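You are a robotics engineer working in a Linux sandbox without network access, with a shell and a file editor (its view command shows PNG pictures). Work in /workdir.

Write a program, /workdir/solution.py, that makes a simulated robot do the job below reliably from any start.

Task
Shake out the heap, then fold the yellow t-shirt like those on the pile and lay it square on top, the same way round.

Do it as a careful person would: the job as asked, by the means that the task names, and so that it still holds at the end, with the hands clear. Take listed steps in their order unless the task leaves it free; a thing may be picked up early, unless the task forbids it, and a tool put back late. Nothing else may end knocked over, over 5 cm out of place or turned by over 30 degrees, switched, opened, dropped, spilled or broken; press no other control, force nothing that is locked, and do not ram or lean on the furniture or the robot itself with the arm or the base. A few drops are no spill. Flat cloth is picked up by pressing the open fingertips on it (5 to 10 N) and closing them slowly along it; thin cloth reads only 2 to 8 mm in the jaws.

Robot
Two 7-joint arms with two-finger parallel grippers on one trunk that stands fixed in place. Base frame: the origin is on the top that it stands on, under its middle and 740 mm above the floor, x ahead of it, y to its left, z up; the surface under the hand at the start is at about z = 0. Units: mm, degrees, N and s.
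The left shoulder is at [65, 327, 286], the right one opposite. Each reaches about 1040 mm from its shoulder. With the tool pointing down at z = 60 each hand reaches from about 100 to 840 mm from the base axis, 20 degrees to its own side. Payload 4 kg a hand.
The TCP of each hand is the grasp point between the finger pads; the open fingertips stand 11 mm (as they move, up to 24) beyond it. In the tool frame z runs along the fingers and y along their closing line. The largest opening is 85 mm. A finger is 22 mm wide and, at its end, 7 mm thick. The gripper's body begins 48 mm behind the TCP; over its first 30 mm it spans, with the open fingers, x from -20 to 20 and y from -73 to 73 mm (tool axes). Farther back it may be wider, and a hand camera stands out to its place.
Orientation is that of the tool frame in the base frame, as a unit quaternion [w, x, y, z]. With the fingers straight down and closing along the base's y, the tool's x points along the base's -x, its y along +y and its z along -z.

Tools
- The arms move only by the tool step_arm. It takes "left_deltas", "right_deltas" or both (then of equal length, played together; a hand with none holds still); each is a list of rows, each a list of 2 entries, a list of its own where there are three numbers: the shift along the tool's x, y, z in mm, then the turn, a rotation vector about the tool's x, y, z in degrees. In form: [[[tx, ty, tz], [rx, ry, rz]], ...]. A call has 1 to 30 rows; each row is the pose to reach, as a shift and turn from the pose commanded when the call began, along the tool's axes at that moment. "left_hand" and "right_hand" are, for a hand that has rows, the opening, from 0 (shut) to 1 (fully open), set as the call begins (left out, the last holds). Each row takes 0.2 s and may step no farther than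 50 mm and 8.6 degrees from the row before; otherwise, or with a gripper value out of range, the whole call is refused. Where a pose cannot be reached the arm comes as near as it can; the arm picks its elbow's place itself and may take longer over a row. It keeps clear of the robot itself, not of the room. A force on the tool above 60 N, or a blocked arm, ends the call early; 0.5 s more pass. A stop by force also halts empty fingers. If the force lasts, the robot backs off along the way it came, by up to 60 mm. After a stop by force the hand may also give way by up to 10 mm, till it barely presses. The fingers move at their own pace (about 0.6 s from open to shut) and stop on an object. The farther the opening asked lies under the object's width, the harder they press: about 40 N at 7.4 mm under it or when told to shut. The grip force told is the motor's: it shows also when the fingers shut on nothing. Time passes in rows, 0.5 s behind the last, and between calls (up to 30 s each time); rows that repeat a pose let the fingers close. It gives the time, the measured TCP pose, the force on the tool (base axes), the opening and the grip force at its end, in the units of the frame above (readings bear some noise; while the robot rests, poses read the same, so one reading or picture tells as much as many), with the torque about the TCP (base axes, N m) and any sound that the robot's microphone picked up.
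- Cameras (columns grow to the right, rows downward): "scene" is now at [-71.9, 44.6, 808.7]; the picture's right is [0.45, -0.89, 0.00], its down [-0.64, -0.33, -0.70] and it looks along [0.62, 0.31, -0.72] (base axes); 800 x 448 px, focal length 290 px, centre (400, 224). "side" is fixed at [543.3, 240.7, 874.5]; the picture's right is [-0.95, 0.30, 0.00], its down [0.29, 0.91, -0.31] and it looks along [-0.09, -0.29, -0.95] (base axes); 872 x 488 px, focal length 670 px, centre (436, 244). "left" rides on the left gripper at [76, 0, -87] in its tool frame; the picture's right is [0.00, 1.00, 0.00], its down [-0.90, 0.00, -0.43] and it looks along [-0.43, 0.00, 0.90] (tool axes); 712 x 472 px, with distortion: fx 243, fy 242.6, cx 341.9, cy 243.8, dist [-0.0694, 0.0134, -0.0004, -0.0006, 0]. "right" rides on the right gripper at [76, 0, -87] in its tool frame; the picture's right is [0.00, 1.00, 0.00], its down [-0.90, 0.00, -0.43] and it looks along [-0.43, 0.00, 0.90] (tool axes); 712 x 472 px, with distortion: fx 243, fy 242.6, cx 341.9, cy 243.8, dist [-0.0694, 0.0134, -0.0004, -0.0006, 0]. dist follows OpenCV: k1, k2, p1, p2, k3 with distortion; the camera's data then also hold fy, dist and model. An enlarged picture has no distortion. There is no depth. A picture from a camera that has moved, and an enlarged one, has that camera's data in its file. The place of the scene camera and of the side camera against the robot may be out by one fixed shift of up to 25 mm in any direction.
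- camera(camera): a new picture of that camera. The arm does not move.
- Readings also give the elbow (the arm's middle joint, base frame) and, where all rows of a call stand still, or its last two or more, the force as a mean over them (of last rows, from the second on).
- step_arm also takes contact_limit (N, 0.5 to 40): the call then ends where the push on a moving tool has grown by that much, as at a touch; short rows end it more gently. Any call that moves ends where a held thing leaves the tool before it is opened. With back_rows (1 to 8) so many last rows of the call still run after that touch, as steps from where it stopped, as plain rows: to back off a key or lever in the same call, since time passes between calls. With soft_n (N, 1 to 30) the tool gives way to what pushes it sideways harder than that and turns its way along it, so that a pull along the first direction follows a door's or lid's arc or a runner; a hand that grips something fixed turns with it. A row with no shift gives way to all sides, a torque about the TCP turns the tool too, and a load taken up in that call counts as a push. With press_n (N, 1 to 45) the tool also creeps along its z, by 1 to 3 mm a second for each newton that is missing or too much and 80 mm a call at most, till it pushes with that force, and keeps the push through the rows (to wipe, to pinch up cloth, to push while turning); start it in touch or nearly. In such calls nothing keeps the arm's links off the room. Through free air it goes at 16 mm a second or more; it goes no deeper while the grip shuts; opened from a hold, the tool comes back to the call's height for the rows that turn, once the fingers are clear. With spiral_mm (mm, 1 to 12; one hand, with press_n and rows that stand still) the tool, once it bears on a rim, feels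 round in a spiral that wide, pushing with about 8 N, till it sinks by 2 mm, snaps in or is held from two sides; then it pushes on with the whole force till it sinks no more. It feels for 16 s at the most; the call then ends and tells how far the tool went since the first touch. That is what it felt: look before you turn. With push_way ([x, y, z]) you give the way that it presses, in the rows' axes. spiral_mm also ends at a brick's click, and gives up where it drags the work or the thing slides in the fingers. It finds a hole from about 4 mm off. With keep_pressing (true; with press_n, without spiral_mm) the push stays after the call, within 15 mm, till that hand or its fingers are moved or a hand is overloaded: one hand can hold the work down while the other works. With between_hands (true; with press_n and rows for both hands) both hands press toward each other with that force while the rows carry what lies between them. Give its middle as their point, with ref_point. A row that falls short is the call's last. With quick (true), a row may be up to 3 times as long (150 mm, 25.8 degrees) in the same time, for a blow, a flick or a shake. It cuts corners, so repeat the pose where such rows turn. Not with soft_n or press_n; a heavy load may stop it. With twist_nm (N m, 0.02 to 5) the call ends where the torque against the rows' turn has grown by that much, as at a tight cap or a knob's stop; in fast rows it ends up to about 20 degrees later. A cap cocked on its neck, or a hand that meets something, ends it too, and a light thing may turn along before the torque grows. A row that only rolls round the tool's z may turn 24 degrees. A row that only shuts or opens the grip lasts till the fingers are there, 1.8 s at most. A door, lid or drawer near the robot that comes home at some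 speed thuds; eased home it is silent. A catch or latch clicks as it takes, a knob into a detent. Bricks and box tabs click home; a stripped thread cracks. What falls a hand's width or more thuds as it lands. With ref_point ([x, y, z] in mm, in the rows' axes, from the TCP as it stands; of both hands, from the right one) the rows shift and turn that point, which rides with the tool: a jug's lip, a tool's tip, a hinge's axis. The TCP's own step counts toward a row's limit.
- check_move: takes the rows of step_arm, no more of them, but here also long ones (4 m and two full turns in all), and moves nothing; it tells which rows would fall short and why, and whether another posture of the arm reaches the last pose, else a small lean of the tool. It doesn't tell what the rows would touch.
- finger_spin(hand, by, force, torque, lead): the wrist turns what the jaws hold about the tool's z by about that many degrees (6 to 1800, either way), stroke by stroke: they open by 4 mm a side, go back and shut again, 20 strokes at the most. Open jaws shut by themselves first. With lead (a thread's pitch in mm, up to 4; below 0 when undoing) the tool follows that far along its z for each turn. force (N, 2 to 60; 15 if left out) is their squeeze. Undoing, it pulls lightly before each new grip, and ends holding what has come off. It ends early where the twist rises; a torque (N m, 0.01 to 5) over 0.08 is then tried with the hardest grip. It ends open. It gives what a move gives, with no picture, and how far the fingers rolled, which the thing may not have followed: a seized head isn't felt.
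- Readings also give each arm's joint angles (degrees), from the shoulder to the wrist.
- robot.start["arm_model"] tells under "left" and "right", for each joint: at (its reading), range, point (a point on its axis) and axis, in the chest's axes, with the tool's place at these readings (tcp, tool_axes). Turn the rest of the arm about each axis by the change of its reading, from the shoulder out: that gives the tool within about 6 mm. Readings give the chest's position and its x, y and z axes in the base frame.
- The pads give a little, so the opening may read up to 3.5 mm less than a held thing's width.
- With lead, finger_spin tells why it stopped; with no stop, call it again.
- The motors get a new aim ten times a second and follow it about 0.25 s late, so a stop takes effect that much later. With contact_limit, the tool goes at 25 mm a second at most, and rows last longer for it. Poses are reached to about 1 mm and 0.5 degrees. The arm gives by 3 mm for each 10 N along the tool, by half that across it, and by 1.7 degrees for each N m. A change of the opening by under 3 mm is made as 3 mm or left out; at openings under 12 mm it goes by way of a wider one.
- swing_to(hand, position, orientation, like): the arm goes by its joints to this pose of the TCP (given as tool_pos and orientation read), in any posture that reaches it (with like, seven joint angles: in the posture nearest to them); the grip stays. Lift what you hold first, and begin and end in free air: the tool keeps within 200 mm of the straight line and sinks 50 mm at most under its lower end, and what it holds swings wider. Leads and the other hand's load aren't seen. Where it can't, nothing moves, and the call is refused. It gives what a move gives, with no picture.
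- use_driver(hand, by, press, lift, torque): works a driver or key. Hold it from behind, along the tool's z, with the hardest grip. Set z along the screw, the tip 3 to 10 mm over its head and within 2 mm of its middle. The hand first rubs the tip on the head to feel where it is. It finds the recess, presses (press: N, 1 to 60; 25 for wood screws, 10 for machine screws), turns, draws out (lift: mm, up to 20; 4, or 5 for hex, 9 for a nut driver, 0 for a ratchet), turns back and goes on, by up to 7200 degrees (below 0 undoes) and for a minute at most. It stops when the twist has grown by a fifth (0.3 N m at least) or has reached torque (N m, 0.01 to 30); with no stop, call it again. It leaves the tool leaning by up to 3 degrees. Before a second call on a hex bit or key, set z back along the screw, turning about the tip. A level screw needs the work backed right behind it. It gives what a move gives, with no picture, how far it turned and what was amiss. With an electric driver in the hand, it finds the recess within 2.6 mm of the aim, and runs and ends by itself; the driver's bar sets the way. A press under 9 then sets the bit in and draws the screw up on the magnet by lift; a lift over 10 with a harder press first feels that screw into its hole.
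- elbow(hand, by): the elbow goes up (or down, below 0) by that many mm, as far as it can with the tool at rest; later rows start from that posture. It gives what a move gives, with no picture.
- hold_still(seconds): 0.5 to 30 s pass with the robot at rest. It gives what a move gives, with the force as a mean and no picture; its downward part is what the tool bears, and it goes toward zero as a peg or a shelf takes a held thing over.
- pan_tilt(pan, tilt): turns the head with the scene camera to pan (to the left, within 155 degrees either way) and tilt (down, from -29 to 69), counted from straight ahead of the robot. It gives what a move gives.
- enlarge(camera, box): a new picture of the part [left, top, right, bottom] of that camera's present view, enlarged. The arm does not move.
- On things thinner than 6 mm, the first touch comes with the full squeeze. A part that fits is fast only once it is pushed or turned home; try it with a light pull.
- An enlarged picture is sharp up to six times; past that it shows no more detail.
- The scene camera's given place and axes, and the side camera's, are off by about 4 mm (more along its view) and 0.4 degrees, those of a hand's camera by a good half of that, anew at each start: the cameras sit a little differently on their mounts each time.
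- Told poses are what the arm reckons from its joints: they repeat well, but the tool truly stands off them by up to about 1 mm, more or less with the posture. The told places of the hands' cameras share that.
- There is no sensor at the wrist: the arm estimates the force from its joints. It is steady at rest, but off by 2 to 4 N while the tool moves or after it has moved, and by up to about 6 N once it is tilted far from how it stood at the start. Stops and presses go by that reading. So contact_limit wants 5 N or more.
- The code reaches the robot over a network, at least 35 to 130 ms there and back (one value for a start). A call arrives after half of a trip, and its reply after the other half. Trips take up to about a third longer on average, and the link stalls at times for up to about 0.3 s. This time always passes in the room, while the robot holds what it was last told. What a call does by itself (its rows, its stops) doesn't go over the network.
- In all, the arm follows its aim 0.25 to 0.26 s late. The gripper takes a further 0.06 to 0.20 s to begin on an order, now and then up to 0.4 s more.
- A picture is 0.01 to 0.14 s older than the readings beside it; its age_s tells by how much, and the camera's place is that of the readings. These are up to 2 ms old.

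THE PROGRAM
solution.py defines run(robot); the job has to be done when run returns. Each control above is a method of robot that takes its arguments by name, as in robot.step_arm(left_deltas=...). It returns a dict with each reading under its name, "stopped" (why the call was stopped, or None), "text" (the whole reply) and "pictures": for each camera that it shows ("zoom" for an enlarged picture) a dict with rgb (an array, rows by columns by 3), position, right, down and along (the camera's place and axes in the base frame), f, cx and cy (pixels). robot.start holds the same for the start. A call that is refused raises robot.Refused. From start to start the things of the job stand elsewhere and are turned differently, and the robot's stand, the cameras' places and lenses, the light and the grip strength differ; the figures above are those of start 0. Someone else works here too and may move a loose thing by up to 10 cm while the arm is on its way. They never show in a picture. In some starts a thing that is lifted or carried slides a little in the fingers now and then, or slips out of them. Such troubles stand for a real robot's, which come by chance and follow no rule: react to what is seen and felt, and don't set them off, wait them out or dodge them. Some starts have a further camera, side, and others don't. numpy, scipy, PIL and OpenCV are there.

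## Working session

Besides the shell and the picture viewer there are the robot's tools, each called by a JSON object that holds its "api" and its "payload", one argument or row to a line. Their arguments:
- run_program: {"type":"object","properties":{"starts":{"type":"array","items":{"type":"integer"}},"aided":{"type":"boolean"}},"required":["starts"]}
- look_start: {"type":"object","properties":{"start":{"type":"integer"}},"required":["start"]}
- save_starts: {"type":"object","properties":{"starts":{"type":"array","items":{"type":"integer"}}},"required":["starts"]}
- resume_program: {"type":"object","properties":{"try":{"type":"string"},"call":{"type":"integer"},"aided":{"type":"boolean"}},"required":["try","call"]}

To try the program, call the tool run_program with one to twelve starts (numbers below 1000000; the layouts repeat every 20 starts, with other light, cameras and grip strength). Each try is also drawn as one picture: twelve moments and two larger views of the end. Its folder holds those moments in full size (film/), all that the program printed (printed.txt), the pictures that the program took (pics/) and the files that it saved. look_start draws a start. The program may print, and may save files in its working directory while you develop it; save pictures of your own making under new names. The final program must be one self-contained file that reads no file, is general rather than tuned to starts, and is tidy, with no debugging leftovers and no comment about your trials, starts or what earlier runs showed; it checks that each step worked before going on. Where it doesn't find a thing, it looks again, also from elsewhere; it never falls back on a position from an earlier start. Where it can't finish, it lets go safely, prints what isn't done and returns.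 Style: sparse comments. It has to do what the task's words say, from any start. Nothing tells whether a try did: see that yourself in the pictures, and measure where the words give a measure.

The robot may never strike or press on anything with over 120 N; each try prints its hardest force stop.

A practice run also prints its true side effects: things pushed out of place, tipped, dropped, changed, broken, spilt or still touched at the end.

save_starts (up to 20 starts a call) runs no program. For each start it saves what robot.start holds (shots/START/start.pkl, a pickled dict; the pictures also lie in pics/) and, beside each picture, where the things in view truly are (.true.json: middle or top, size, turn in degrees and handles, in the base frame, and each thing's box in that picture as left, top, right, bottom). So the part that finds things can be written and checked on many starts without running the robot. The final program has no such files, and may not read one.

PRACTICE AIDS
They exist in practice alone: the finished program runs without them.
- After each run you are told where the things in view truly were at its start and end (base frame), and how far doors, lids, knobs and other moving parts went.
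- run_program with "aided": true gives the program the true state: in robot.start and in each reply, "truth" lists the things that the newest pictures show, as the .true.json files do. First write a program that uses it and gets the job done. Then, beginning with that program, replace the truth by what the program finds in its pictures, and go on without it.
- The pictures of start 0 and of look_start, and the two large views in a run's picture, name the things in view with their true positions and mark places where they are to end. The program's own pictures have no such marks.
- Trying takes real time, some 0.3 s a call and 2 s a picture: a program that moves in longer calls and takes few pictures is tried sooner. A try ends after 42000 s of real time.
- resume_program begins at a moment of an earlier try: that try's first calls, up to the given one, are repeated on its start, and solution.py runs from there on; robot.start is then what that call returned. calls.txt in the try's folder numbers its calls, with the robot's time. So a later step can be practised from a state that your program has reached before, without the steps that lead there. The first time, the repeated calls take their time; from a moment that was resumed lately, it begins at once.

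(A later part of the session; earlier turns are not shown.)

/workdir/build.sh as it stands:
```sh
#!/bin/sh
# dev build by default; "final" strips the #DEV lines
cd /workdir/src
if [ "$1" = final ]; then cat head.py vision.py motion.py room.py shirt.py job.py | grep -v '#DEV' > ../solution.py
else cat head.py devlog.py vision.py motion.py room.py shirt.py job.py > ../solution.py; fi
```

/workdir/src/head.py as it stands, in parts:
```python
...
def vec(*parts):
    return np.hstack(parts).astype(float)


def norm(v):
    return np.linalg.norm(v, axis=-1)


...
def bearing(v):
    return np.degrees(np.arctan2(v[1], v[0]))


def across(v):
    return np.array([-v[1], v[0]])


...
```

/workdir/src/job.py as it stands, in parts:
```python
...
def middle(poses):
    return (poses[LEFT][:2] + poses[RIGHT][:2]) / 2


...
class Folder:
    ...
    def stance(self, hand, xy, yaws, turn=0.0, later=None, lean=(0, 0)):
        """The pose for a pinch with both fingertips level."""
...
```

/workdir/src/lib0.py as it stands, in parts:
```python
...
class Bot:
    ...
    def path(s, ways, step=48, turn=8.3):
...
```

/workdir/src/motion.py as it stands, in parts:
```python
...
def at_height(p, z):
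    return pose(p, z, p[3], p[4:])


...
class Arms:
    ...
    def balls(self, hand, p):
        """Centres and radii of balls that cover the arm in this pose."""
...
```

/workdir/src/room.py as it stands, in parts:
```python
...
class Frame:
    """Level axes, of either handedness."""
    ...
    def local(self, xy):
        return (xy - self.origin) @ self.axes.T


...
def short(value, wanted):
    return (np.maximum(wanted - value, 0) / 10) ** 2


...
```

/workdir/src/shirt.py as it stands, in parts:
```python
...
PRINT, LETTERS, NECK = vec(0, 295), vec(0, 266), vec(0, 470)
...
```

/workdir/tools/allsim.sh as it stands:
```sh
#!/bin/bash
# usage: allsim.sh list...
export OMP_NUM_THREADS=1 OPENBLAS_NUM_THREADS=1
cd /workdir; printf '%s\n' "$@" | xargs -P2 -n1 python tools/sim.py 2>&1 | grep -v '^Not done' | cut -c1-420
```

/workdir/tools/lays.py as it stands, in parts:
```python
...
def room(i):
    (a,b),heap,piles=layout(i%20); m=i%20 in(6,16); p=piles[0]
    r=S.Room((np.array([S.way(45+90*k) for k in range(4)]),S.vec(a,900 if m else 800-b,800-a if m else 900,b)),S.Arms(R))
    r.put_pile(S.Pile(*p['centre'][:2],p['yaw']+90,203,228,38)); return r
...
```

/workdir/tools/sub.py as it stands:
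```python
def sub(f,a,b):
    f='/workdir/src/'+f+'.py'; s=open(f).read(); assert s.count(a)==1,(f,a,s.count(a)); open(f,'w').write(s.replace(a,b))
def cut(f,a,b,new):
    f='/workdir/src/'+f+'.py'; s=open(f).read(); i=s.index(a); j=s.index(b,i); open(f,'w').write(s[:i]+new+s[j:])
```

```bash
cd /workdir && for m in 5 8 19; do echo == $m; grep -v '^  #' /tmp/m$m/log.txt | grep -v -E "sight|ink|neck" | cut -c1-220; done; echo; grep -B3 -A12 "   stack" /tmp/m14/log.txt | cut -c1-260 | tail -20; tail -22 /tmp/m14/log.txt | cut -c1-260
```

```text
== 5
pile [219. 154.] 129 [201. 229.] 36.0 table [464. 274. 548. 526.] 45.0
      mock miss left [590. 211. 450.]
felt [219. 154.  41.] [0. 0. 0.]
      mock grip right [ 69. 134.] 1 face -1.0
plan tail right right 0.1 [ 190. -440.] 60
      mock grip right [-252.  360.] 1 face 1.0
plan tail right left 0.6 [510. 170.] -115
      mock grip left [161.  20.] 1 face 1.0
plan tail left right 15.7 [ 450. -310.] 95
      mock grip right [-252.  360.] 1 face 1.0
plan ends right 14.1 [330. -40.] -10 1.0
span 503
shirt fit 0.98 [153.  19.] [-237.  370.] up False [200. 387.] [155.  21.]e [-237.  370.]right
   pairs 13.1[200. 387.][-237.  370.]1 28.3[155.  21.][200. 387.]1
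      mock grip left [198. 385.] 11 face -1.0
span 445
shirt fit 0.98 [200. 387.] [-237.  370.] up True [155.  75.] [-155.   75.] [-245.  361.]e
   waist [0.0, 0.0, 1.0, 1.0, 0.0, 0.0, 0.0] [  0. 265.]
   pairs 46.1[155.  75.][-155.   75.]0 53.1[155.  75.][-155.   75.]1 54.4[-245.  361.][-155.   75.]1
      mock grip left [154.  77.] 12 face 1.0
      mock grip right [-154.   77.] 12 face 1.0
span 310
shirt fit 0.97 [155.  75.] [-155.   75.] up False [200. 387.] [-200.  387.] [245. 361.] [-245.  361.] [155.  21.]e [-155.   21.]e
   pairs 14.1[200. 387.][-200.  387.]1 15.0[245. 361.][-245.  361.]1 15.2[200. 387.][-245.  361.]1 15.9[245. 361.][-200.  387.]1
      mock grip left [198. 385.] 12 face -1.0
      mock grip right [-198.  385.] 8 face -1.0
span 400
shirt fit 0.98 [200. 387.] [-200.  387.] up True [155.  21.] [155.  75.] [-155.   75.] [-245.  361.]e
   waist [0.0, 0.0, 1.0, 1.0, 0.0, 0.0, 0.0] [ -0. 275.]
   pairs 48.5[155.  75.][-155.   75.]0 55.6[155.  75.][-155.   75.]1 67.5[-245.  361.][-155.   75.]1 67.5[155.  21.][-155.   75.]0 68.1[155.  21.][-155.   75.]1
      mock grip left [154.  77.] 12 face 1.0
      mock grip right [-154.   77.] 9 face 1.0
span 310
shirt fit 0.97 [155.  75.] [-155.   75.] up False [200. 387.] [-200.  387.] [245. 361.] [-245.  361.] [155.  21.]e [-155.   21.]e
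   pairs 14.2[200. 387.][-200.  387.]1 15.0[245. 361.][-245.  361.]1 15.2[200. 387.][-245.  361.]1 15.9[245. 361.][-200.  387.]1
      mock grip left [198. 385.] 8 face -1.0
      mock grip right [-198.  385.] 8 face -1.0
span 400
shirt fit 0.98 [200. 387.] [-200.  387.] up True [155.  21.] [155.  75.] [-155.   75.] [-245.  361.]e
   waist [0.0, 0.0, 1.0, 1.0, 0.0, 0.0, 0.0] [ -1. 274.]
   pairs 48.5[155.  75.][-155.   75.]0 55.6[155.  75.][-155.   75.]1 65.0[155.  21.][-155.   75.]0 65.6[155.  21.][-155.   75.]1 67.6[-245.  361.][-155.   75.]1
      mock grip left [154.  77.] 12 face 1.0
      mock grip right [-154.   77.] 12 face 1.0
span 310
shirt fit 0.98 [155.  75.] [-155.   75.] up False [200. 387.] [-200.  387.] [245. 361.] [-245.  361.] [155.  21.]e [-155.   21.]e
   pairs 14.1[200. 387.][-200.  387.]1 15.0[245. 361.][-245.  361.]1 15.2[200. 387.][-245.  361.]1 15.9[245. 361.][-200.  387.]1
      mock grip left [198. 385.] 8 face -1.0
      mock grip right [-198.  385.] 8 face -1.0
span 400
shirt fit 0.98 [200. 387.] [-200.  387.] up True [155.  21.] [155.  75.] [-155.   75.] [-245.  361.]e
   waist [0.0, 0.0, 1.0, 1.0, 0.0, 0.0, 0.0] [ -1. 274.]
   pairs 48.5[155.  75.][-155.   75.]0 55.6[155.  75.][-155.   75.]1 65.0[155.  21.][-155.   75.]0 65.6[155.  21.][-155.   75.]1 67.5[-245.  361.][-155.   75.]1
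      mock grip left [154.  77.] 12 face 1.0
      mock grip right [-154.   77.] 12 face 1.0
span 310
shirt fit 0.97 [155.  75.] [-155.   75.] up False [200. 387.] [-200.  387.] [245. 361.] [-245.  361.] [155.  21.]e [-155.   21.]e
   pairs 14.1[200. 387.][-200.  387.]1 15.0[245. 361.][-245.  361.]1 15.2[200. 387.][-245.  361.]1 15.8[245. 361.][-200.  387.]1
      mock grip left [198. 385.] 8 face -1.0
      mock grip right [-198.  385.] 12 face -1.0
span 400
shirt fit 0.98 [200. 387.] [-200.  387.] up True [155.  21.] [155.  75.] [-155.   75.] [-245.  361.]e
   waist [0.0, 0.0, 1.0, 1.0, 0.0, 0.0, 0.0] [ -1. 275.]
   pairs 48.5[155.  75.][-155.   75.]0 55.6[155.  75.][-155.   75.]1 66.1[155.  21.][-155.   75.]0 66.7[155.  21.][-155.   75.]1 67.9[-245.  361.][-155.   75.]1
      mock grip left [154.  77.] 12 face 1.0
      mock grip right [-154.   77.] 10 face 1.0
span 310
shirt fit 0.97 [155.  75.] [-155.   75.] up False [200. 387.] [-200.  387.] [245. 361.] [-245.  361.] [155.  21.]e [-155.   21.]e
   pairs 14.1[200. 387.][-200.  387.]1 15.0[245. 361.][-245.  361.]1 15.2[200. 387.][-245.  361.]1 15.8[245. 361.][-200.  387.]1
      mock grip left [198. 385.] 8 face -1.0
      mock grip right [-198.  385.] 8 face -1.0
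span 400
shirt fit 0.98 [200. 387.] [-200.  387.] up True [155.  21.] [155.  75.] [-155.   75.] [-245.  361.]e
   waist [0.0, 0.0, 1.0, 1.0, 0.0, 0.0, 0.0] [ -1. 274.]
   pairs 48.5[155.  75.][-155.   75.]0 55.6[155.  75.][-155.   75.]1 65.0[155.  21.][-155.   75.]0 65.6[155.  21.][-155.   75.]1 67.6[-245.  361.][-155.   75.]1
      mock grip left [154.  77.] 12 face 1.0
      mock grip right [-154.   77.] 12 face 1.0
span 310
shirt fit 0.97 [155.  75.] [-155.   75.] up False [200. 387.] [-200.  387.] [245. 361.] [-245.  361.] [155.  21.]e [-155.   21.]e
   pairs 14.1[200. 387.][-200.  387.]1 15.0[245. 361.][-245.  361.]1 15.2[200. 387.][-245.  361.]1 15.8[245. 361.][-200.  387.]1
      mock grip left [198. 385.] 8 face -1.0
      mock grip right [-198.  385.] 12 face -1.0
span 400
== 8
pile [214. 202.] 137 [201. 229.] 36.0 table [470. 266. 696. 536.] 45.0
      mock miss left [590. 211. 450.]
felt [214. 202.  41.] [0. 0. 0.]
      mock grip right [41. 84.] 1 face -1.0
plan tail right right 0.0 [ 210. -410.] 60
      mock grip right [-252.  360.] 1 face 1.0
plan tail right left 0.3 [480. 180.] -110
      mock grip left [252. 360.] 1 face 1.0
plan tail left right 10.2 [ 670. -120.] 165
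      mock grip right [-161.   20.] 1 face 1.0
plan ends right 7.9 [ 210. -220.] 5 1.0
span 503
shirt fit 0.98 [219. 379.] [-159.   19.] up False [245. 361.]e [-159.   19.]right
   pairs
plan tail right left 0.7 [480. 180.] -110
      mock grip left [135. 418.] 1 face 1.0
plan ends left 17.0 [ 270. -180.] 20 1.0
span 477
shirt fit 0.97 [147. 418.] [-159.   43.] up False [147. 418.]left
   pairs
      mock grip right [ 33. 231.] 10 face 1.0
plan tail right right 0.5 [640. 130.] -150
      mock grip right [-252.  360.] 1 face 1.0
plan tail right left 1.4 [640.  40.] -160
      mock grip left [161.  20.] 1 face 1.0
plan tail left right 12.6 [ 630. -180.] 155
      mock grip right [-252.  360.] 1 face 1.0
plan ends right 10.9 [ 230. -190.] 15 1.0
span 503
shirt fit 0.98 [153.  19.] [-213.  382.] up False [200. 387.] [245. 361.] [155.  21.]e [-213.  382.]right
   pairs 8.6[200. 387.][-213.  382.]1 9.0[245. 361.][-213.  382.]1
      mock grip left [198. 385.] 11 face -1.0
span 445
shirt fit 0.97 [200. 387.] [-213.  382.] up True [-155.   75.] [-245.  361.]e
   waist [0.0, 0.0, 0.8, 1.0, 0.0, 0.0, 0.58] [ -0. 263.]
   halve 0.0 6.7 9.1
      mock grip left [143. 242.] 6 face 1.0
      mock grip right [-143.  242.] 6 face 1.0
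span 280
pile now [214. 202.] 137.0 [201. 229.] 36.0
   halved [ 495. -172.] 145 length 242 skew 0 mark 55.0 [0.0, 0.0, 0.0, 0.0, -0.0]
   stack 13.2 side -1 gap 28 [395.  25.   0. -35.   4.  -3.] [538. -75.   0. -35.  -4.   3.] | [ 80. 173. 253. -43.  13. -12.] [207.  54. 253. -43. -13.  12.] | [219. 322.  61. -43.  -9. -36.] [344. 201.  61. -43. -13.  
      mock grip left [ 99. 440.] 8 face 1.0
      mock grip right [ 99. 264.] 12 face 1.0
stack [0. 2.] -0.0 [200. 235.] 56.0 mark [  1. -61.] out 1
== 19
pile [286. 560.] 123 [199. 226.] 40 table [814. 456. 440. 332.] 45.0
      mock miss left [590. 211. 450.]
felt [286. 560.  41.] [0. 0. 0.]
      mock grip left [-54. 155.] 1 face 1.0
plan tail left right 0.0 [570. 390.] -135
      mock grip right [252. 360.] 1 face 1.0
plan tail right left 0.5 [490. 280.] -130
      mock grip left [-161.   20.] 1 face 1.0
plan tail left right 0.0 [240.  50.] 45
      mock grip right [135. 418.] 1 face 1.0
plan ends right 4.7 [370. 340.] -20 1.0
span 502
shirt fit 0.96 [159.  37.] [-141.  421.] up True [-245.  361.] [155.  21.]e [-141.  421.]right
   pairs
      mock grip left [-176.   33.] 5 face 1.0
plan tail left right 0.5 [ 260. -130.] 85
      mock grip right [135. 418.] 1 face 1.0
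plan ends right 5.1 [370. 340.] -20 1.0
span 502
shirt fit 0.97 [159.  61.] [-141.  421.] up False [-245.  361.] [155.  21.]e [-141.  421.]right
   pairs
      mock grip left [-176.   44.] 1 face -1.0
plan tail left right 0.5 [230. -30.] 55
      mock grip right [135. 418.] 1 face 1.0
plan ends right 5.8 [230. 140.] 0 1.0
span 476
shirt fit 0.97 [159.  61.] [-141.  421.] up False [-141.  421.]right
   pairs
      mock grip right [-33. 253.] 9 face 1.0
plan tail right right 0.2 [ 140. -150.] 50
      mock grip right [252. 360.] 1 face 1.0
plan tail right left 0.8 [460. 300.] -125
      mock grip left [-161.   20.] 1 face 1.0
plan tail left right 0.6 [170. 110.] 30
      mock grip right [135. 418.] 1 face 1.0
plan ends right 5.3 [370. 340.] -20 1.0
span 476
shirt fit 0.96 [159.  37.] [-141.  421.] up True [-245.  361.] [155.  21.]e [-141.  421.]right
   pairs
      mock grip left [-176.   22.] 5 face 1.0
plan tail left right 0.1 [240. -60.] 60
      mock grip right [252. 360.] 1 face 1.0
plan ends right 5.9 [370. 340.] -20 1.0
span 502
shirt fit 0.97 [159.  37.] [-243.  352.] up True [200. 387.] [-200.  387.] [245. 361.] [155.  21.]e [-243.  352.]right
   pairs 7.3[245. 361.][-243.  352.]1 10.4[200. 387.][-243.  352.]1 13.0[200. 387.][-200.  387.]1 18.2[245. 361.][-200.  387.]1
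      mock grip left [-242.  363.] 12 face 1.0
span 481
shirt fit 0.97 [245. 361.] [-243.  352.] up True [155.  21.] [-155.   21.] [155.  75.] [-155.   75.] [245. 361.]e
   waist [0.0, 0.0, 1.0, 1.0, 0.0, 0.0, 1.0] [ -1. 295.]
   halve 0.0 10.9 13.0
      mock grip left [-143.  242.] 6 face 1.0
      mock grip right [143. 242.] 6 face 1.0
span 280
pile now [286. 562.] 123.0 [201. 229.] 36.0
   halved [310.  54.] 60 length 242 skew 0 mark 55.0 [0.0, 0.0, 0.0, 0.0, -0.0]
   stack 10.8 side 1 gap 29 [317. 274.   0.  60.  -2.  -4.] [230. 123.   0.  60.   2.   4.] | [338. 689. 253. 123.   4.  -7.] [422. 536. 253. 123.  14.  49.] | [170. 579.  61. 123.   4.  -7.] [264. 433.  61. 123.  -2.  1
      mock grip left [-110.  440.] 8 face 1.0
      mock grip right [-99. 264.] 12 face 1.0
stack [0. 2.] -0.0 [199. 234.] 56.0 mark [ -0. -61.] out 1

   ink 4117
   neck 0.0
   halved [ 393. -218.] 70 length 242 skew 0 mark 55.0 [0.0, 0.0, 0.0, 0.0, -0.0]
   stack 12.0 side 1 gap 28 [ 362.    0.    0. -110.   -2.   -5.] [ 302. -163.    0. -110.    2.    4.] | [226. 283. 253. -39.   6.  -5.] [361. 173. 253. -39.  -6.   5.] | [ 98. 125.  61. -39.  18.   9.] [234.  17.  61. -39.  -6.   5.]
  #106 t=155.5 stack/pinch 14 L[362.   2. 224.] F[0. 0. 0.] w38.0 q[ 56.  22.  16.  96. -12.  62.  75.] R[ 301. -165.  224.] F[0. 0. 0.] w38.0 q[   1.    3.  -31.  121.   -2.   53. -141.]  
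  #107 t=157.2 stack/pinch 6 L[362.   2.  31.] F[0. 0. 0.] w38.0 q[ 51.  40.  10. 109. -21.  31.  85.] R[ 301. -165.   31.] F[0. 0. 0.] w38.0 q[  22.   31.  -12.  138.   24.    8. -166.]  
  #108 t=158.1 stack/pinch 2 L[362.   2.  31.] F[0. 0. 0.] w38.0 q[ 50.  40.  10. 109. -21.  31.  85.] R[ 301. -165.   31.] F[0. 0. 0.] w38.0 q[  22.   31.  -12.  138.   24.    8. -166.]  
  #109 t=159.0 stack/pinch 2 L[362.   2.  31.] F[0. 0. 0.] w38.0 q[ 50.  40.  10. 109. -21.  31.  85.] R[ 301. -165.   31.] F[0. 0. 0.] w38.0 q[  22.   31.  -12.  138.   24.    8. -166.]  
  #110 t=159.9 stack/pinch 2 L[362.   2.  31.] F[0. 0. 0.] w38.0 q[ 50.  40.  10. 109. -21.  31.  85.] R[ 301. -165.   31.] F[0. 0. 0.] w38.0 q[  22.   31.  -12.  138.   24.    8. -166.]  
  #111 t=160.8 stack/pinch 2 L[362.   2.  31.] F[0. 0. 0.] w38.0 q[ 50.  40.  10. 109. -21.  31.  85.] R[ 301. -165.   31.] F[0. 0. 0.] w38.0 q[  22.   31.  -12.  138.   24.    8. -166.]  
      mock grip left [-110.  440.] 8 face 1.0
      mock grip right [-99. 264.] 12 face 1.0
  #112 t=161.9 stack/pinch 3 L[362.   2.  31.] F[0. 0. 0.] w4.0 q[ 50.  40.  10. 109. -21.  31.  85.] R[ 301. -165.   31.] F[0. 0. 0.] w4.0 q[  22.   31.  -12.  138.   24.    8. -166.]  
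  #113 t=162.6 stack/pinch 1 L[362.   2.  37.] F[0. 0. 0.] w4.0 q[ 51.  39.  10. 109. -21.  32.  85.] R[ 301. -165.   37.] F[0. 0. 0.] w4.0 q[  21.   30.  -13.  138.   24.   10. -166.]  
  #114 t=167.7 advance/stack 23 L[ 94. 126. 461.] F[0. 0. 0.] w4.0 q[ 63. -18. -15.  92.   0.  99. -38.] R[233.  12. 460.] F[0. 0. 0.] w4.0 q[  14.   18.  -64.   67.    9.  101. -114.]  
  #115 t=170.4 stack/raise_elbow elbow R[233.  12. 461.] F[0. 0. 0.] w4.0 q[ 61.   9.   6.  68.  -9. 101. -96.]  
  #113 t=162.6 stack/pinch 1 L[362.   2.  37.] F[0. 0. 0.] w4.0 q[ 51.  39.  10. 109. -21.  32.  85.] R[ 301. -165.   37.] F[0. 0. 0.] w4.0 q[  21.   30.  -13.  138.   24.   10. -166.]  
  #114 t=167.7 advance/stack 23 L[ 94. 126. 461.] F[0. 0. 0.] w4.0 q[ 63. -18. -15.  92.   0.  99. -38.] R[233.  12. 460.] F[0. 0. 0.] w4.0 q[  14.   18.  -64.   67.    9.  101. -114.]  
  #115 t=170.4 stack/raise_elbow elbow R[233.  12. 461.] F[0. 0. 0.] w4.0 q[ 61.   9.   6.  68.  -9. 101. -96.]  
  #116 t=173.7 advance/stack 14 L[223. 285. 277.] F[0. 0. 0.] w4.0 q[ 64. -31.  27. 131.  15.  70.  -4.] R[363. 171. 276.] F[0. 0. 0.] w4.0 q[ 57.  40.   7.  56. -12.  85. -90.]  
  #117 t=177.8 advance/stack 17 L[ 90. 122.  84.] F[0. 0. 0.] w4.0 q[  78.   27.  -32.  138.   42.   43. -108.] R[237.  15.  85.] F[0. 0. 0.] w4.0 q[ 58.  29.   2. 117. -16.  34. -81.]  NOTE ['row 12 close: arms 76 mast -0']
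  #118 t=178.5 stack/release 1 L[ 91. 122.  84.] F[0. 0. 0.] w28.0 q[  79.   27.  -32.  138.   42.   43. -108.] R[237.  15.  85.] F[0. 0. 0.] w28.0 q[ 58.  29.   2. 117. -16.  34. -81.]  NOTE ['row 0 close: arms 69 mast -7']
  #119 t=180.0 stack/release 5 L[ 72.  98. 175.] F[0. 0. 0.] w28.0 q[ 72.  15. -41. 126.  26.  61. -90.] R[301. -74. 176.] F[0. 0. 0.] w28.0 q[ 45.  16.   6. 115. -12.  51. -70.]  NOTE ['row 0 close: arms 69 mast -33']
  #120 t=182.1 stack/pat 8 R[ 431. -503.  354.] F[0. 0. 0.] w28.0 q[-1. 14. 32. 83. -7. 85.  8.]  NOTE ['row 0 close: arms 213 mast -34']
  #121 t=185.2 stack/pat 13 L[229.  29. 145.] F[0. 0. 0.] w30.000000000000004 q[ 19.  30. -58. 118.  33.  50.  34.]  NOTE ['row 0 close: arms 289 mast -28']
  #122 t=186.5 stack/pat 4 L[229.  29.  79.] F[0. 0. 0.] w30.000000000000004 q[ 26.  37. -48. 122.  44.  40.  25.]  
  #123 t=187.4 stack/pat 2 L[229.  29. 145.] F[0. 0. 0.] w30.000000000000004 q[ 19.  30. -58. 118.  33.  50.  34.]  
  #124 t=190.9 stack/pat 15 L[333. 156. 145.] F[0. 0. 0.] w30.000000000000004 q[ 24.  16. -11. 122.   4.  42. -88.]  
  #125 t=192.2 stack/pat 4 L[332. 156.  79.] F[0. 0. 0.] w30.000000000000004 q[ 26.  25.  -8. 127.   8.  28. -91.]  
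  #126 t=193.1 stack/pat 2 L[333. 156. 145.] F[0. 0. 0.] w30.000000000000004 q[ 23.  16. -11. 122.   5.  42. -88.]  
  #127 t=193.8 stacked/view_pile 1 R[ 431. -503.  354.] F[0. 0. 0.] w28.0 q[-1. 14. 32. 83. -7. 85.  8.]  
  #128 t=196.2 stacked/view_pile 9 L[129. 114. 363.] F[0. 0. 0.] w85.0 q[ 37. -23. -19. 113. -11.  78.  19.]  
  #129 camera left
  #130 t=197.7 stacked/view_pile 5 L[279. 234. 364.] F[0. 0. 0.] w85.0 q[ 18. -13.  -4. 107.  -1.  82.   2.]  
  #131 camera left
stack [-0.  2.] 0.0 [200. 234.] 56.0 mark [ -0. -61.] out 1
  #132 t=199.4 withdraw 6 L[431. 503. 354.] F[0. 0. 0.] w85.0 q[-5. 14. 26. 83. -6. 85.  6.]  
  #133 t=200.3 withdraw 2 R[ 431. -503.  354.] F[0. 0. 0.] w28.0 q[-1. 14. 32. 83. -7. 85.  8.]  
```

```bash
cd /workdir && cat > /tmp/ed.py <<'EOF'
import sys; sys.path.insert(0,'/workdir/tools')
from sub import sub,cut
sub('shirt',"""        if (bare.mean() > .14 or bare[band].mean() > .04 or max(map(sight.crossed, seams)) > .45 or max(map(sight.traced, seams)) < .25
                or ends < .25 and norm(frame.local(mark) - PRINT) > 18):
            return None
""","""        astray = (frame.local(mark) - PRINT) * (ends < .25)
        if (bare.mean() > .14 or bare[band].mean() > .04 or max(map(sight.crossed, seams)) > .45 or max(map(sight.traced, seams)) < .25
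                or (np.abs(astray) > (18, 40)).any()):
            return None
        frame = Frame(frame(0, astray[1]), frame.x, frame.y)
""")
sub('motion',"""    def least_gap(self""","""    def from_mast(self, hand, p):
        centres, radii = self.balls(hand, p)
        return (norm(centres[:, None] - MAST) - radii[:, None]).min() - 45

    def least_gap(self""")
sub('motion',"""

def pose(""","""MAST = np.array([(0, 0, 50), (40, 0, 100), (0, 0, 150)] + [(-.08 * z, 0, z) for z in range(200, 850, 50)])


def pose(""")
sub('job',"""        start, span = middle(spots) -""","""            slid = tuck[-1][hand] + pose(across(pile.frame.y) * side * SLIDE, 0, 0)
            cost += .5 * short(min(arms.from_mast(hand, p) for p in (tuck[2][hand], slid)), 25)
        start, span = middle(spots) -""")
sub('job',"side * 30, opening=28","side * SLIDE, opening=28")
sub('job',"DRAG = 520.0\n","DRAG, SLIDE = 520.0, 30.0\n")
sub('job',"""            spot = at_height(self.stance(hand, frame(x, -85), bearing(frame.x) + vec(0, 180)), self.room.top + 14)
""","""            spots = [at_height(self.stance(hand, frame(x, -85), bearing(frame.x) + turns), self.room.top + 14) for turns in (vec(0, 180), vec(90, 270))]
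            spot = max(spots, key=lambda p: min(arms.from_mast(hand, p), 25))
""")
sub('job',"'gap', round(arms.least_gap(spots, *carry, *tuck)),","'gap', round(arms.least_gap(spots, *carry, *tuck)), 'mast', [round(arms.from_mast(h, t[h])) for t in (tuck[2], tuck[-1]) for h in HANDS],")
EOF
python /tmp/ed.py && ./build.sh && tools/allsim.sh 4 24 44 5 25 45 14 34 54 17 37 57 8 28 3 23; for m in 4 24 44 5 25 45 14 34 54 17 37 57 8 28 3 23; do grep -h "   stack" /tmp/m$m/log.txt | cut -c1-250; done
```

```text
4 DONE t 195 cpu 15 gap 34 sw 62 [] [(31, '\nright fast 23')]
24 DONE t 292 cpu 21 gap 51 sw 66 [] [(30, '\nright fast 21')]
44 DONE t 239 cpu 19 gap 51 sw 116 [] [(30, '\nright fast 21'), (238, '\nleft fast 49')]
5 DONE t 243 cpu 19 gap 28 sw 158 [] [(31, '\nright fast 25'), (238, '\nleft fast 31')]
25 DONE t 242 cpu 20 gap 27 sw 158 [] [(31, '\nright fast 25'), (238, '\nleft fast 31')]
45 DONE t 293 cpu 22 gap 28 sw 152 [] [(31, '\nright fast 25'), (288, '\nleft fast 20')]
14 DONE t 199 cpu 15 gap 33 sw 101 [] [(30, '\nright fast 19'), (197, '\nleft fast 19')]
34 DONE t 240 cpu 19 gap 28 sw 52 [] [(30, '\nright fast 19'), (145, '\nleft fast 19'), (193, '\nleft fast 19')]
54 DONE t 255 cpu 17 gap 33 sw 92 [] [(30, '\nright fast 19')]
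17 DONE t 252 cpu 18 gap 32 sw 114 [] [(30, '\nright fast 18'), (251, '\nleft fast 41')]
37 no t 438 cpu 31 gap 85 sw 68 [] [(30, '\nright fast 18')]
57 DONE t 409 cpu 28 gap 32 sw 83 [] [(30, '\nright fast 18')]
8 DONE t 341 cpu 22 gap 32 sw 83 [] [(30, '\nright fast 19'), (149, '\nleft fast 19'), (186, '\nleft fast 18'), (235, '\nleft HITS at [207.  57.  39.]'), (237, '\nrow 0 close: arms 262 mast -8')]
28 DONE t 257 cpu 18 gap 32 sw 90 [] [(30, '\nright fast 19'), (241, '\nleft fast 19')]
3 DONE t 204 cpu 15 gap 34 sw 70 [] [(25, '\nright fast 19'), (68, '\nright fast 19')]
23 DONE t 194 cpu 15 gap 51 sw 71 [] [(25, '\nright fast 19'), (68, '\nright fast 19')]
   stack 32.8 side -1 gap 26 mast [80, 45, 218, 166] [ 603.  -49.    0. -155.   -5.   -2.] [ 445. -122.    0. -130.    3.    3.] | [ 57. 173. 253. -71.   3.  -8.] [113.   8. 253. -46.  -3.   8.] | [248. 238.  61. -71. -10.  -2.] [303.  72.  61. -46. 
   stack 29.1 side -1 gap 29 mast [79, 27, 233, 155] [429.  17.   0. -45.   4.  -4.] [ 552. -106.    0.  -45.   -4.    4.] | [ 56. 173. 253. -72.   2.  -8.] [110.   8. 253. -72.  -2.   8.] | [249. 236.  61. -72. -13. -13.] [301.  70.  61. -72.  -2.  
   stack 29.1 side -1 gap 29 mast [79, 27, 233, 155] [364. -25.   0. -35.   4.  -3.] [ 507. -124.    0.  -35.   -4.    3.] | [ 56. 173. 253. -72.   2.  -8.] [110.   8. 253. -72.  -2.   8.] | [249. 236.  61. -72. -13. -13.] [301.  70.  61. -72.  -2.  
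   stack 11.2 side -1 gap 23 mast [69, 119, 236, 181] [378.   7.   0. -30.   4.  -2.] [530. -80.   0. -30.  -4.   2.] | [ 82. 144. 253. -51.   5.  -6.] [191.   9. 253. -51.  -5.   6.] | [240. 272.  61. -51. -14. -22.] [347. 135.  61. -51.  -5.   6.]
   stack 11.2 side -1 gap 23 mast [69, 119, 236, 181] [378.   7.   0. -30.   4.  -2.] [529. -80.   0. -30.  -4.   2.] | [ 82. 144. 253. -51.   5.  -6.] [191.   9. 253. -51.  -5.   6.] | [240. 272.  61. -51. -14. -22.] [347. 135.  61. -51.  -5.   6.]
   stack 11.2 side -1 gap 24 mast [69, 120, 236, 181] [487.  10.   0. -70.   2.  -5.] [ 546. -154.    0.  -70.   -2.    5.] | [ 82. 143. 253. -51.   5.  -6.] [192.   8. 253. -51.  -5.   6.] | [240. 271.  61. -51. -14. -22.] [348. 135.  61. -51.  -5. 
   stack 18.0 side 1 gap 22 mast [236, 179, 15, 109] [ 362.    0.    0. -110.   -2.   -5.] [ 302. -163.    0. -110.    2.    4.] | [226. 283. 253. -39.   6.  -5.] [361. 173. 253. -39.  -6.   5.] | [ 99. 126.  61. -39.   3.   9.] [234.  17.  61. -39. 
   stack 16.2 side -1 gap 21 mast [35, 169, 209, 194] [379.  17.   0. -30.   4.  -2.] [530. -70.   0. -30.  -4.   2.] | [ 83. 107. 253. -39.  14. -11.] [218.  -2. 253. -39. -14.  11.] | [210. 264.  61. -39. -17.   2.] [345. 154.  61. -39. -14.  11.]
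   stack 18.1 side 1 gap 22 mast [236, 179, 14, 109] [ 362.   -0.    0. -110.   -2.   -5.] [ 302. -164.    0. -110.    2.    4.] | [226. 283. 253. -39.   6.  -5.] [361. 173. 253. -39.  -6.   5.] | [ 99. 126.  61. -39.   3.   9.] [235.  17.  61. -39. 
   stack 9.3 side 1 gap 21 mast [236, 179, 28, 132] [ 382.   10.    0. -110.   -2.   -5.] [ 322. -153.    0. -110.    2.    5.] | [240. 294. 253. -37.   6.  -5.] [379. 189. 253. -37.  -6.   5.] | [118. 133.  61. -37.   2.  10.] [258.  29.  61. -37.  
   stack 9.4 side 1 gap 21 mast [236, 179, 28, 132] [281. -96.   0. -65.   2.  -5.] [ 354. -253.    0.  -65.   -2.    5.] | [240. 294. 253. -37.   6.  -5.] [379. 189. 253. -37.  -6.   5.] | [118. 133.  61. -37.   2.  10.] [258.  29.  61. -37.  -6.   
   stack 13.2 side -1 gap 28 mast [94, 147, 236, 184] [395.  25.   0. -35.   4.  -3.] [538. -75.   0. -35.  -4.   3.] | [ 80. 173. 253. -43.  13. -12.] [207.  54. 253. -43. -13.  12.] | [219. 322.  61. -43.  -9. -36.] [344. 201.  61. -43. -13.  12.]
   stack 13.3 side -1 gap 28 mast [94, 147, 236, 184] [454.  12.   0. -55.   3.  -4.] [ 554. -130.    0.  -55.   -3.    4.] | [ 80. 172. 253. -43.  13. -12.] [207.  54. 253. -43. -13.  12.] | [219. 322.  61. -43.  -9. -36.] [344. 201.  61. -43. -13. 
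   stack 9.7 side 1 gap 29 mast [236, 117, 236, 104] [376. 113.   0. -35.   4.  -3.] [518.  14.   0. -35.  -4.   3.] | [333. 542. 252. -63.   4.  -7.] [404. 383. 252. -63.  19.  18.] | [155. 452.  60. -63. -12. -15.] [232. 296.  60. -63.  -4.   7.]
   stack 9.1 side 1 gap 29 mast [236, 117, 236, 104] [307. 194.   0.  60.  -2.  -4.] [220.  43.   0.  60.   2.   4.] | [333. 542. 253. 117.   4.  -7.] [404. 383. 253. 117.  19.  18.] | [156. 451.  61. 117. -12. -15.] [233. 296.  61. 117.  -4.   7.]
```

```bash
cd /workdir && for m in 5 17 2 0; do echo == $m; tail -17 /tmp/m$m/log.txt | cut -c1-200; done; for m in 37 57; do echo == $m; grep -v '^  #' /tmp/m$m/log.txt | grep -v -E "sight|ink|neck|mock" | cut -c1-220; done
```

```text
== 5
  #152 t=221.5 stack/release 1 L[246. 281.  83.] F[0. 0. 0.] w28.0 q[-162.  -34. -129.  137.  -45.   57.  121.] R[350. 132.  85.] F[0. 0. 0.] w28.0 q[ 55.  44.   3.  86. -13.  49. -96.]  
  #153 t=222.8 stack/release 4 L[236. 341. 174.] F[0. 0. 0.] w28.0 q[-161.  -21. -118.  128.  -24.   71.  112.] R[406. 110. 176.] F[0. 0. 0.] w28.0 q[ 50.  39.   4.  75. -12.  65. -93.]  
  #154 t=225.3 stack/pat 10 R[ 432. -503.  354.] F[0. 0. 0.] w28.0 q[-9. 14. 21. 83. -5. 84.  5.]  
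  #155 t=227.6 stack/pat 9 L[209.  36. 145.] F[0. 0. 0.] w30.000000000000004 q[ -99.  -18. -153.  121.  -12.   43.   95.]  
  #156 t=228.9 stack/pat 4 L[209.  36.  79.] F[0. 0. 0.] w30.000000000000004 q[-104.  -27. -158.  126.  -20.   31.  102.]  
  #157 t=229.8 stack/pat 2 L[209.  36. 145.] F[0. 0. 0.] w30.000000000000004 q[ -99.  -18. -152.  121.  -12.   43.   96.]  
  #158 t=233.3 stack/pat 15 L[336. 139. 145.] F[0. 0. 0.] w30.000000000000004 q[ -98.  -35. -106.  119.  -41.   57.  -26.]  
  #159 t=234.6 stack/pat 4 L[336. 139.  79.] F[0. 0. 0.] w30.000000000000004 q[-105.  -41. -116.  124.  -52.   49.  -17.]  
  #160 t=235.5 stack/pat 2 L[336. 139. 145.] F[0. 0. 0.] w30.000000000000004 q[ -98.  -35. -106.  119.  -40.   57.  -26.]  
  #161 t=236.2 stacked/view_pile 1 R[ 432. -503.  354.] F[0. 0. 0.] w28.0 q[-9. 14. 21. 83. -5. 84.  5.]  
  #162 t=238.9 stacked/view_pile 8 L[128. 102. 364.] F[0. 0. 0.] w85.0 q[  5. -23. -40. 108. -18.  85.  31.]  NOTE ['left fast 31']
  #163 camera left
  #164 t=240.4 stacked/view_pile 5 L[276. 236. 364.] F[0. 0. 0.] w85.0 q[-14. -19. -24. 109. -10.  80.  16.]  
  #165 camera left
stack [0. 2.] 0.1 [200. 234.] 56.0 mark [ -1. -62.] out 1
  #166 t=242.3 withdraw 7 L[432. 503. 354.] F[0. 0. 0.] w85.0 q[-30.  14.  -6.  82.   2.  84.  -1.]  
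  #167 t=243.2 withdraw 2 R[ 432. -503.  354.] F[0. 0. 0.] w28.0 q[-9. 14. 21. 83. -5. 84.  5.]  
== 17
  #151 t=230.3 stack/release 1 L[118. 129.  85.] F[0. 0. 0.] w28.0 q[ 79.  20.  -1. 139.   8.  31. -49.] R[260.  26.  85.] F[0. 0. 0.] w28.0 q[ 57.  31.   4. 112. -16.  37. -78.]  
  #152 t=231.8 stack/release 5 L[100. 105. 176.] F[0. 0. 0.] w28.0 q[ 81.   8.  -3. 127.   4.  54. -50.] R[327. -61. 176.] F[0. 0. 0.] w28.0 q[ 44.  20.   7. 110. -13.  54. -67.]  
  #153 t=233.9 stack/pat 8 R[ 431. -503.  354.] F[0. 0. 0.] w28.0 q[-2. 14. 30. 83. -7. 85.  8.]  
  #154 t=236.8 stack/pat 12 L[252.  40. 145.] F[0. 0. 0.] w30.000000000000004 q[ 48.  19. -10. 118.   5.  43.  66.]  
  #155 t=238.1 stack/pat 4 L[252.  41.  79.] F[0. 0. 0.] w30.000000000000004 q[ 50.  27.  -8. 123.   8.  30.  63.]  
  #156 t=239.0 stack/pat 2 L[252.  40. 145.] F[0. 0. 0.] w30.000000000000004 q[ 48.  19. -11. 118.   5.  43.  65.]  
  #157 t=242.5 stack/pat 15 L[351. 172. 145.] F[0. 0. 0.] w30.000000000000004 q[ 56.  18.  35. 122. -15.  44. -64.]  
  #158 t=243.8 stack/pat 4 L[351. 171.  79.] F[0. 0. 0.] w30.000000000000004 q[ 50.  27.  29. 127. -25.  31. -55.]  
  #159 t=244.7 stack/pat 2 L[351. 171. 145.] F[0. 0. 0.] w30.000000000000004 q[ 57.  19.  36. 122. -16.  44. -64.]  
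  #160 t=245.4 stacked/view_pile 1 R[ 431. -503.  354.] F[0. 0. 0.] w28.0 q[-2. 14. 30. 83. -7. 85.  8.]  
  #161 t=247.7 stacked/view_pile 9 L[146. 122. 363.] F[0. 0. 0.] w85.0 q[ 87. -22.  11. 114.   6.  76. -10.]  
  #162 camera left
  #163 t=249.2 stacked/view_pile 5 L[283. 251. 364.] F[0. 0. 0.] w85.0 q[ 69. -21.  32. 110.  13.  82. -20.]  
  #164 camera left
stack [-0.  2.] 0.0 [200. 234.] 56.0 mark [  0. -62.] out 1
  #165 t=251.4 withdraw 6 L[432. 504. 354.] F[0. 0. 0.] w85.0 q[108. -22. 114.  84.  20.  87. -18.]  NOTE ['left fast 41']
  #166 t=252.3 withdraw 2 R[ 431. -503.  354.] F[0. 0. 0.] w28.0 q[-2. 14. 30. 83. -7. 85.  8.]  
== 2
  #121 t=173.1 stack/release 1 L[231. 591.  85.] F[0. 0. 0.] w28.0 q[-34.  29.  40. 127. -38.  42. 157.] R[327. 438.  84.] F[0. 0. 0.] w28.0 q[  78.   70.   22.   31.  -17.   60. -123.]  
  #122 t=174.6 stack/release 5 L[177. 618. 176.] F[0. 0. 0.] w28.0 q[-35.  18.  50. 119. -22.  57. 153.] R[332. 376. 174.] F[0. 0. 0.] w28.0 q[  79.   55.   21.   49.  -16.   58. -118.]  
  #123 t=177.9 stack/pat 14 R[ 431. -503.  354.] F[0. 0. 0.] w28.0 q[  8.  16.  45.  84. -11.  85.  12.]  
  #124 t=181.2 stack/pat 14 L[332. 458. 145.] F[0. 0. 0.] w30.000000000000004 q[ 29.  24.  72. 128. -32.  48.  29.]  
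  #125 t=182.5 stack/pat 4 L[332. 458.  79.] F[0. 0. 0.] w30.000000000000004 q[ 16.  32.  58. 133. -47.  38.  42.]  
  #126 t=183.4 stack/pat 2 L[332. 458. 145.] F[0. 0. 0.] w30.000000000000004 q[ 28.  24.  71. 128. -32.  48.  28.]  
  #127 t=184.5 stack/pat 3 L[466. 553. 145.] F[0. 0. 0.] w30.000000000000004 q[  7.  41.  59.  99. -39.  64.  30.]  
  #128 t=185.8 stack/pat 4 L[465. 553.  79.] F[0. 0. 0.] w30.000000000000004 q[  4.  47.  54. 103. -46.  56.  34.]  
  #129 t=186.7 stack/pat 2 L[466. 553. 145.] F[0. 0. 0.] w30.000000000000004 q[  7.  41.  59.  99. -39.  64.  30.]  
  #130 t=187.4 stacked/view_pile 1 R[ 431. -503.  354.] F[0. 0. 0.] w28.0 q[  8.  16.  45.  84. -11.  85.  12.]  
  #131 t=189.8 stacked/view_pile 5 L[228. 483. 364.] F[0. 0. 0.] w85.0 q[ 89.  25. 158. 113. -14.  82.  30.]  NOTE ['left fast 34']
  #132 camera left
  #133 t=191.0 stacked/view_pile 3 L[396. 603. 364.] F[0. 0. 0.] w85.0 q[ 89. -12. 120.  90.  12.  72.  -9.]  
  #134 camera left
stack [-0.  2.] -0.1 [199. 235.] 56.0 mark [ -1. -61.] out 2
  #135 t=192.1 withdraw 3 L[432. 503. 354.] F[0. 0. 0.] w85.0 q[109. -21. 118.  84.  18.  86. -16.]  
  #136 t=193.0 withdraw 2 R[ 431. -503.  354.] F[0. 0. 0.] w28.0 q[  8.  16.  45.  84. -11.  85.  12.]  
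== 0
  #121 t=176.1 stack/release 1 L[222. 350.  82.] F[0. 0. 0.] w28.0 q[ 88. -70.  95. 140.  48.  59.  -0.] R[369. 244.  85.] F[0. 0. 0.] w28.0 q[ 57.  58.  -1.  53.  -7.  69. -86.]  
  #122 t=177.6 stack/release 5 L[207. 325. 172.] F[0. 0. 0.] w28.0 q[ 83. -60.  75. 138.  28.  66.  -1.] R[443. 162. 176.] F[0. 0. 0.] w28.0 q[ 47.  50.  -2.  53.  -7.  78. -78.]  
  #123 t=180.1 stack/pat 10 R[ 432. -503.  354.] F[0. 0. 0.] w28.0 q[-14.  13.  15.  83.  -4.  84.   4.]  
  #124 t=183.4 stack/pat 14 L[360. 257. 145.] F[0. 0. 0.] w30.000000000000004 q[150. -20. 130. 126.  22.  43. -94.]  
  #125 t=184.7 stack/pat 4 L[360. 257.  79.] F[0. 0. 0.] w30.000000000000004 q[ 161.  -29.  142.  131.   36.   31. -106.]  
  #126 t=185.6 stack/pat 2 L[360. 257. 145.] F[0. 0. 0.] w30.000000000000004 q[149. -20. 129. 126.  23.  43. -95.]  
  #127 t=186.7 stack/pat 3 L[444. 397. 145.] F[0. 0. 0.] w30.000000000000004 q[133. -30. 133. 112.  28.  50. -74.]  
  #128 t=188.0 stack/pat 4 L[444. 398.  79.] F[0. 0. 0.] w30.000000000000004 q[139. -36. 140. 116.  36.  40. -81.]  
  #129 t=188.9 stack/pat 2 L[444. 397. 145.] F[0. 0. 0.] w30.000000000000004 q[133. -30. 133. 112.  28.  50. -75.]  
  #130 t=189.6 stacked/view_pile 1 R[ 432. -503.  354.] F[0. 0. 0.] w28.0 q[-14.  13.  15.  83.  -4.  84.   4.]  
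  #131 t=191.9 stacked/view_pile 5 L[292. 272. 364.] F[0. 0. 0.] w85.0 q[ 64. -15.  37. 106.   9.  86. -15.]  NOTE ['left fast 27']
  #132 camera left
  #133 t=193.2 stacked/view_pile 4 L[334. 444. 364.] F[0. 0. 0.] w85.0 q[ 49. -23.  47. 108.  22.  77. -28.]  
  #134 camera left
stack [0. 2.] -0.0 [199. 234.] 56.0 mark [ -1. -61.] out 1
  #135 t=195.2 withdraw 4 L[432. 503. 354.] F[0. 0. 0.] w85.0 q[107. -22. 113.  84.  21.  87. -18.]  NOTE ['left fast 21']
  #136 t=196.1 withdraw 2 R[ 432. -503.  354.] F[0. 0. 0.] w28.0 q[-14.  13.  15.  83.  -4.  84.   4.]  
== 37
pile [234. 157.] 143 [201. 229.] 36.0 table [464. 266. 516. 536.] 45.0
felt [234. 157.  41.] [0. 0. 0.]
plan tail right right 0.1 [ 220. -390.] 55
plan tail right left 0.5 [550. 140.] -120
plan tail left right 17.4 [ 450. -310.] 95
plan ends right 11.6 [ 210. -240.] 5 1.0
span 504
shirt fit 0.98 [153.  19.] [-213.  382.] up False [200. 387.] [245. 361.] [155.  21.]e [-213.  382.]right
   pairs 14.3[245. 361.][-213.  382.]1 15.0[200. 387.][-213.  382.]1 33.2[155.  21.][200. 387.]1
span 473
shirt fit 0.95 [245. 361.] [-213.  382.] up True [155.  21.] [155.  75.] [-155.   75.] [-245.  361.]e
   pairs 46.4[155.  75.][-155.   75.]0 48.6[155.  75.][-155.   75.]1 58.6[155.  21.][-155.   75.]1 62.0[-245.  361.][-155.   75.]1 63.1[155.  21.][-155.   75.]0
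span 310
shirt fit 0.97 [155.  75.] [-155.   75.] up False [200. 387.] [-200.  387.] [245. 361.] [-245.  361.] [155.  21.]e [-155.   21.]e
   pairs 13.3[245. 361.][-245.  361.]1 13.9[245. 361.][-200.  387.]1 14.2[200. 387.][-200.  387.]1 15.9[200. 387.][-245.  361.]1
span 490
shirt fit 0.98 [245. 361.] [-245.  361.] up True [155.  21.] [155.  75.] [-155.   75.] [-245.  361.]e
   pairs 46.5[155.  75.][-155.   75.]0 48.7[155.  75.][-155.   75.]1 59.4[155.  21.][-155.   75.]1 60.1[-245.  361.][-155.   75.]1 63.9[155.  21.][-155.   75.]0
span 310
shirt fit 0.97 [155.  75.] [-155.   75.] up False [200. 387.] [-200.  387.] [245. 361.] [-245.  361.] [155.  21.]e [-155.   21.]e
   pairs 13.3[245. 361.][-245.  361.]1 14.0[245. 361.][-200.  387.]1 14.2[200. 387.][-200.  387.]1 15.9[200. 387.][-245.  361.]1
span 490
shirt fit 0.98 [245. 361.] [-245.  361.] up True [155.  21.] [155.  75.] [-155.   75.] [-245.  361.]e
   pairs 46.5[155.  75.][-155.   75.]0 48.7[155.  75.][-155.   75.]1 58.6[155.  21.][-155.   75.]1 60.1[-245.  361.][-155.   75.]1 63.1[155.  21.][-155.   75.]0
span 310
shirt fit 0.97 [155.  75.] [-155.   75.] up False [200. 387.] [-200.  387.] [245. 361.] [-245.  361.] [155.  21.]e [-155.   21.]e
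   pairs 13.3[245. 361.][-245.  361.]1 14.0[245. 361.][-200.  387.]1 14.2[200. 387.][-200.  387.]1 15.9[200. 387.][-245.  361.]1
span 490
shirt fit 0.98 [245. 361.] [-245.  361.] up True [155.  21.] [155.  75.] [-155.   75.] [-245.  361.]e
   pairs 46.5[155.  75.][-155.   75.]0 48.7[155.  75.][-155.   75.]1 58.6[155.  21.][-155.   75.]1 60.1[-245.  361.][-155.   75.]1 63.1[155.  21.][-155.   75.]0
span 310
shirt fit 0.97 [155.  75.] [-155.   75.] up False [200. 387.] [-200.  387.] [245. 361.] [-245.  361.] [155.  21.]e [-155.   21.]e
   pairs 13.3[245. 361.][-245.  361.]1 13.9[245. 361.][-200.  387.]1 14.2[200. 387.][-200.  387.]1 15.9[200. 387.][-245.  361.]1
span 490
shirt fit 0.98 [245. 361.] [-245.  361.] up True [155.  21.] [155.  75.] [-155.   75.] [-245.  361.]e
   pairs 46.5[155.  75.][-155.   75.]0 48.7[155.  75.][-155.   75.]1 58.6[155.  21.][-155.   75.]1 60.1[-245.  361.][-155.   75.]1 63.1[155.  21.][-155.   75.]0
span 310
shirt fit 0.97 [155.  75.] [-155.   75.] up False [200. 387.] [-200.  387.] [245. 361.] [-245.  361.] [155.  21.]e [-155.   21.]e
   pairs 13.3[245. 361.][-245.  361.]1 14.0[245. 361.][-200.  387.]1 14.2[200. 387.][-200.  387.]1 15.9[200. 387.][-245.  361.]1
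span 490
shirt fit 0.98 [245. 361.] [-245.  361.] up True [155.  21.] [155.  75.] [-155.   75.] [-245.  361.]e
   pairs 46.5[155.  75.][-155.   75.]0 48.7[155.  75.][-155.   75.]1 58.6[155.  21.][-155.   75.]1 60.1[-245.  361.][-155.   75.]1 63.1[155.  21.][-155.   75.]0
span 310
shirt fit 0.97 [155.  75.] [-155.   75.] up False [200. 387.] [-200.  387.] [245. 361.] [-245.  361.] [155.  21.]e [-155.   21.]e
   pairs 13.3[245. 361.][-245.  361.]1 14.0[245. 361.][-200.  387.]1 14.2[200. 387.][-200.  387.]1 15.9[200. 387.][-245.  361.]1
span 490
shirt fit 0.98 [245. 361.] [-245.  361.] up True [155.  21.] [155.  75.] [-155.   75.] [-245.  361.]e
   pairs 46.5[155.  75.][-155.   75.]0 48.7[155.  75.][-155.   75.]1 58.6[155.  21.][-155.   75.]1 60.1[-245.  361.][-155.   75.]1 63.1[155.  21.][-155.   75.]0
span 310
== 57
pile [234. 157.] 143 [201. 229.] 36.0 table [464. 266. 516. 536.] 45.0
felt [234. 157.  41.] [0. 0. 0.]
plan tail right right 0.1 [ 220. -390.] 55
plan tail right left 0.5 [550. 140.] -120
plan tail left right 17.4 [ 450. -310.] 95
plan ends right 11.6 [ 210. -240.] 5 1.0
span 503
shirt fit 0.98 [153.  19.] [-213.  382.] up True [200. 387.] [245. 361.] [155.  21.]e [-213.  382.]right
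   pairs 35.0[200. 387.][-213.  382.]1 36.9[245. 361.][-213.  382.]1 42.4[200. 387.][-213.  382.]0 46.4[245. 361.][-213.  382.]0 71.9[155.  21.][200. 387.]0
span 445
shirt fit 0.99 [200. 387.] [-213.  382.] up True [155.  21.] [155.  75.]
   waist [0.0, 0.0, 0.1, 0.46, 0.46, 0.06, 1.0] [ -0. 296.]
   pairs
plan tail right left 1.2 [520. 160.] -115
plan ends left 44.7 [ 290. -200.] 25 1.0
span 476
shirt fit 0.97 [147. 418.] [-159.   43.] up False [147. 418.]left
   pairs
plan tail right right 0.4 [690. -60.] -175
plan tail right left 0.6 [590. 120.] -125
plan tail left right 17.9 [ 450. -310.] 95
plan ends right 13.0 [ 210. -240.] 5 1.0
span 503
shirt fit 0.98 [153.  19.] [-213.  382.] up False [200. 387.] [245. 361.] [155.  21.]e [-213.  382.]right
   pairs 16.1[200. 387.][-213.  382.]1 16.3[245. 361.][-213.  382.]1 34.0[155.  21.][200. 387.]1 52.6[155.  21.][245. 361.]1
span 446
shirt fit 0.97 [200. 387.] [-213.  382.] up True [-155.   75.] [-245.  361.]e
   waist [0.0, 0.0, 0.72, 1.0, 0.0, 0.0, 0.0] [  0. 264.]
   halve 0.1 3.9 7.1
span 280
pile now [234. 157.] 143.1 [201. 229.] 36.0
   halved [ 482. -214.] 135 length 263 skew 0 mark 87.0 [0.0, 0.0, 0.0, 0.01, -0.0]
   pairs 23.8[245. 361.][-200.  387.]1 26.9[245. 361.][-245.  361.]1
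span 446
shirt fit 0.98 [245. 361.] [-200.  387.] up True [155.  21.] [155.  75.] [-155.   75.] [-245.  361.]e
   waist [0.0, 0.0, 1.0, 1.0, 0.0, 0.0, 0.0] [ -0. 296.]
   halve 0.0 4.1 6.8
span 280
pile now [234. 157.] 143.0 [201. 229.] 36.0
   halved [ 457. -227.] 115 length 242 skew 0 mark 55.0 [0.0, 0.0, 0.0, 0.0, -0.0]
   stack 9.4 side 1 gap 21 mast [236, 179, 28, 132] [281. -96.   0. -65.   2.  -5.] [ 354. -253.    0.  -65.   -2.    5.] | [240. 294. 253. -37.   6.  -5.] [379. 189. 253. -37.  -6.   5.] | [118. 133.  61. -37.   2.  10.
stack [-0.  2.] 0.0 [200. 234.] 56.0 mark [  0. -61.] out 1
```

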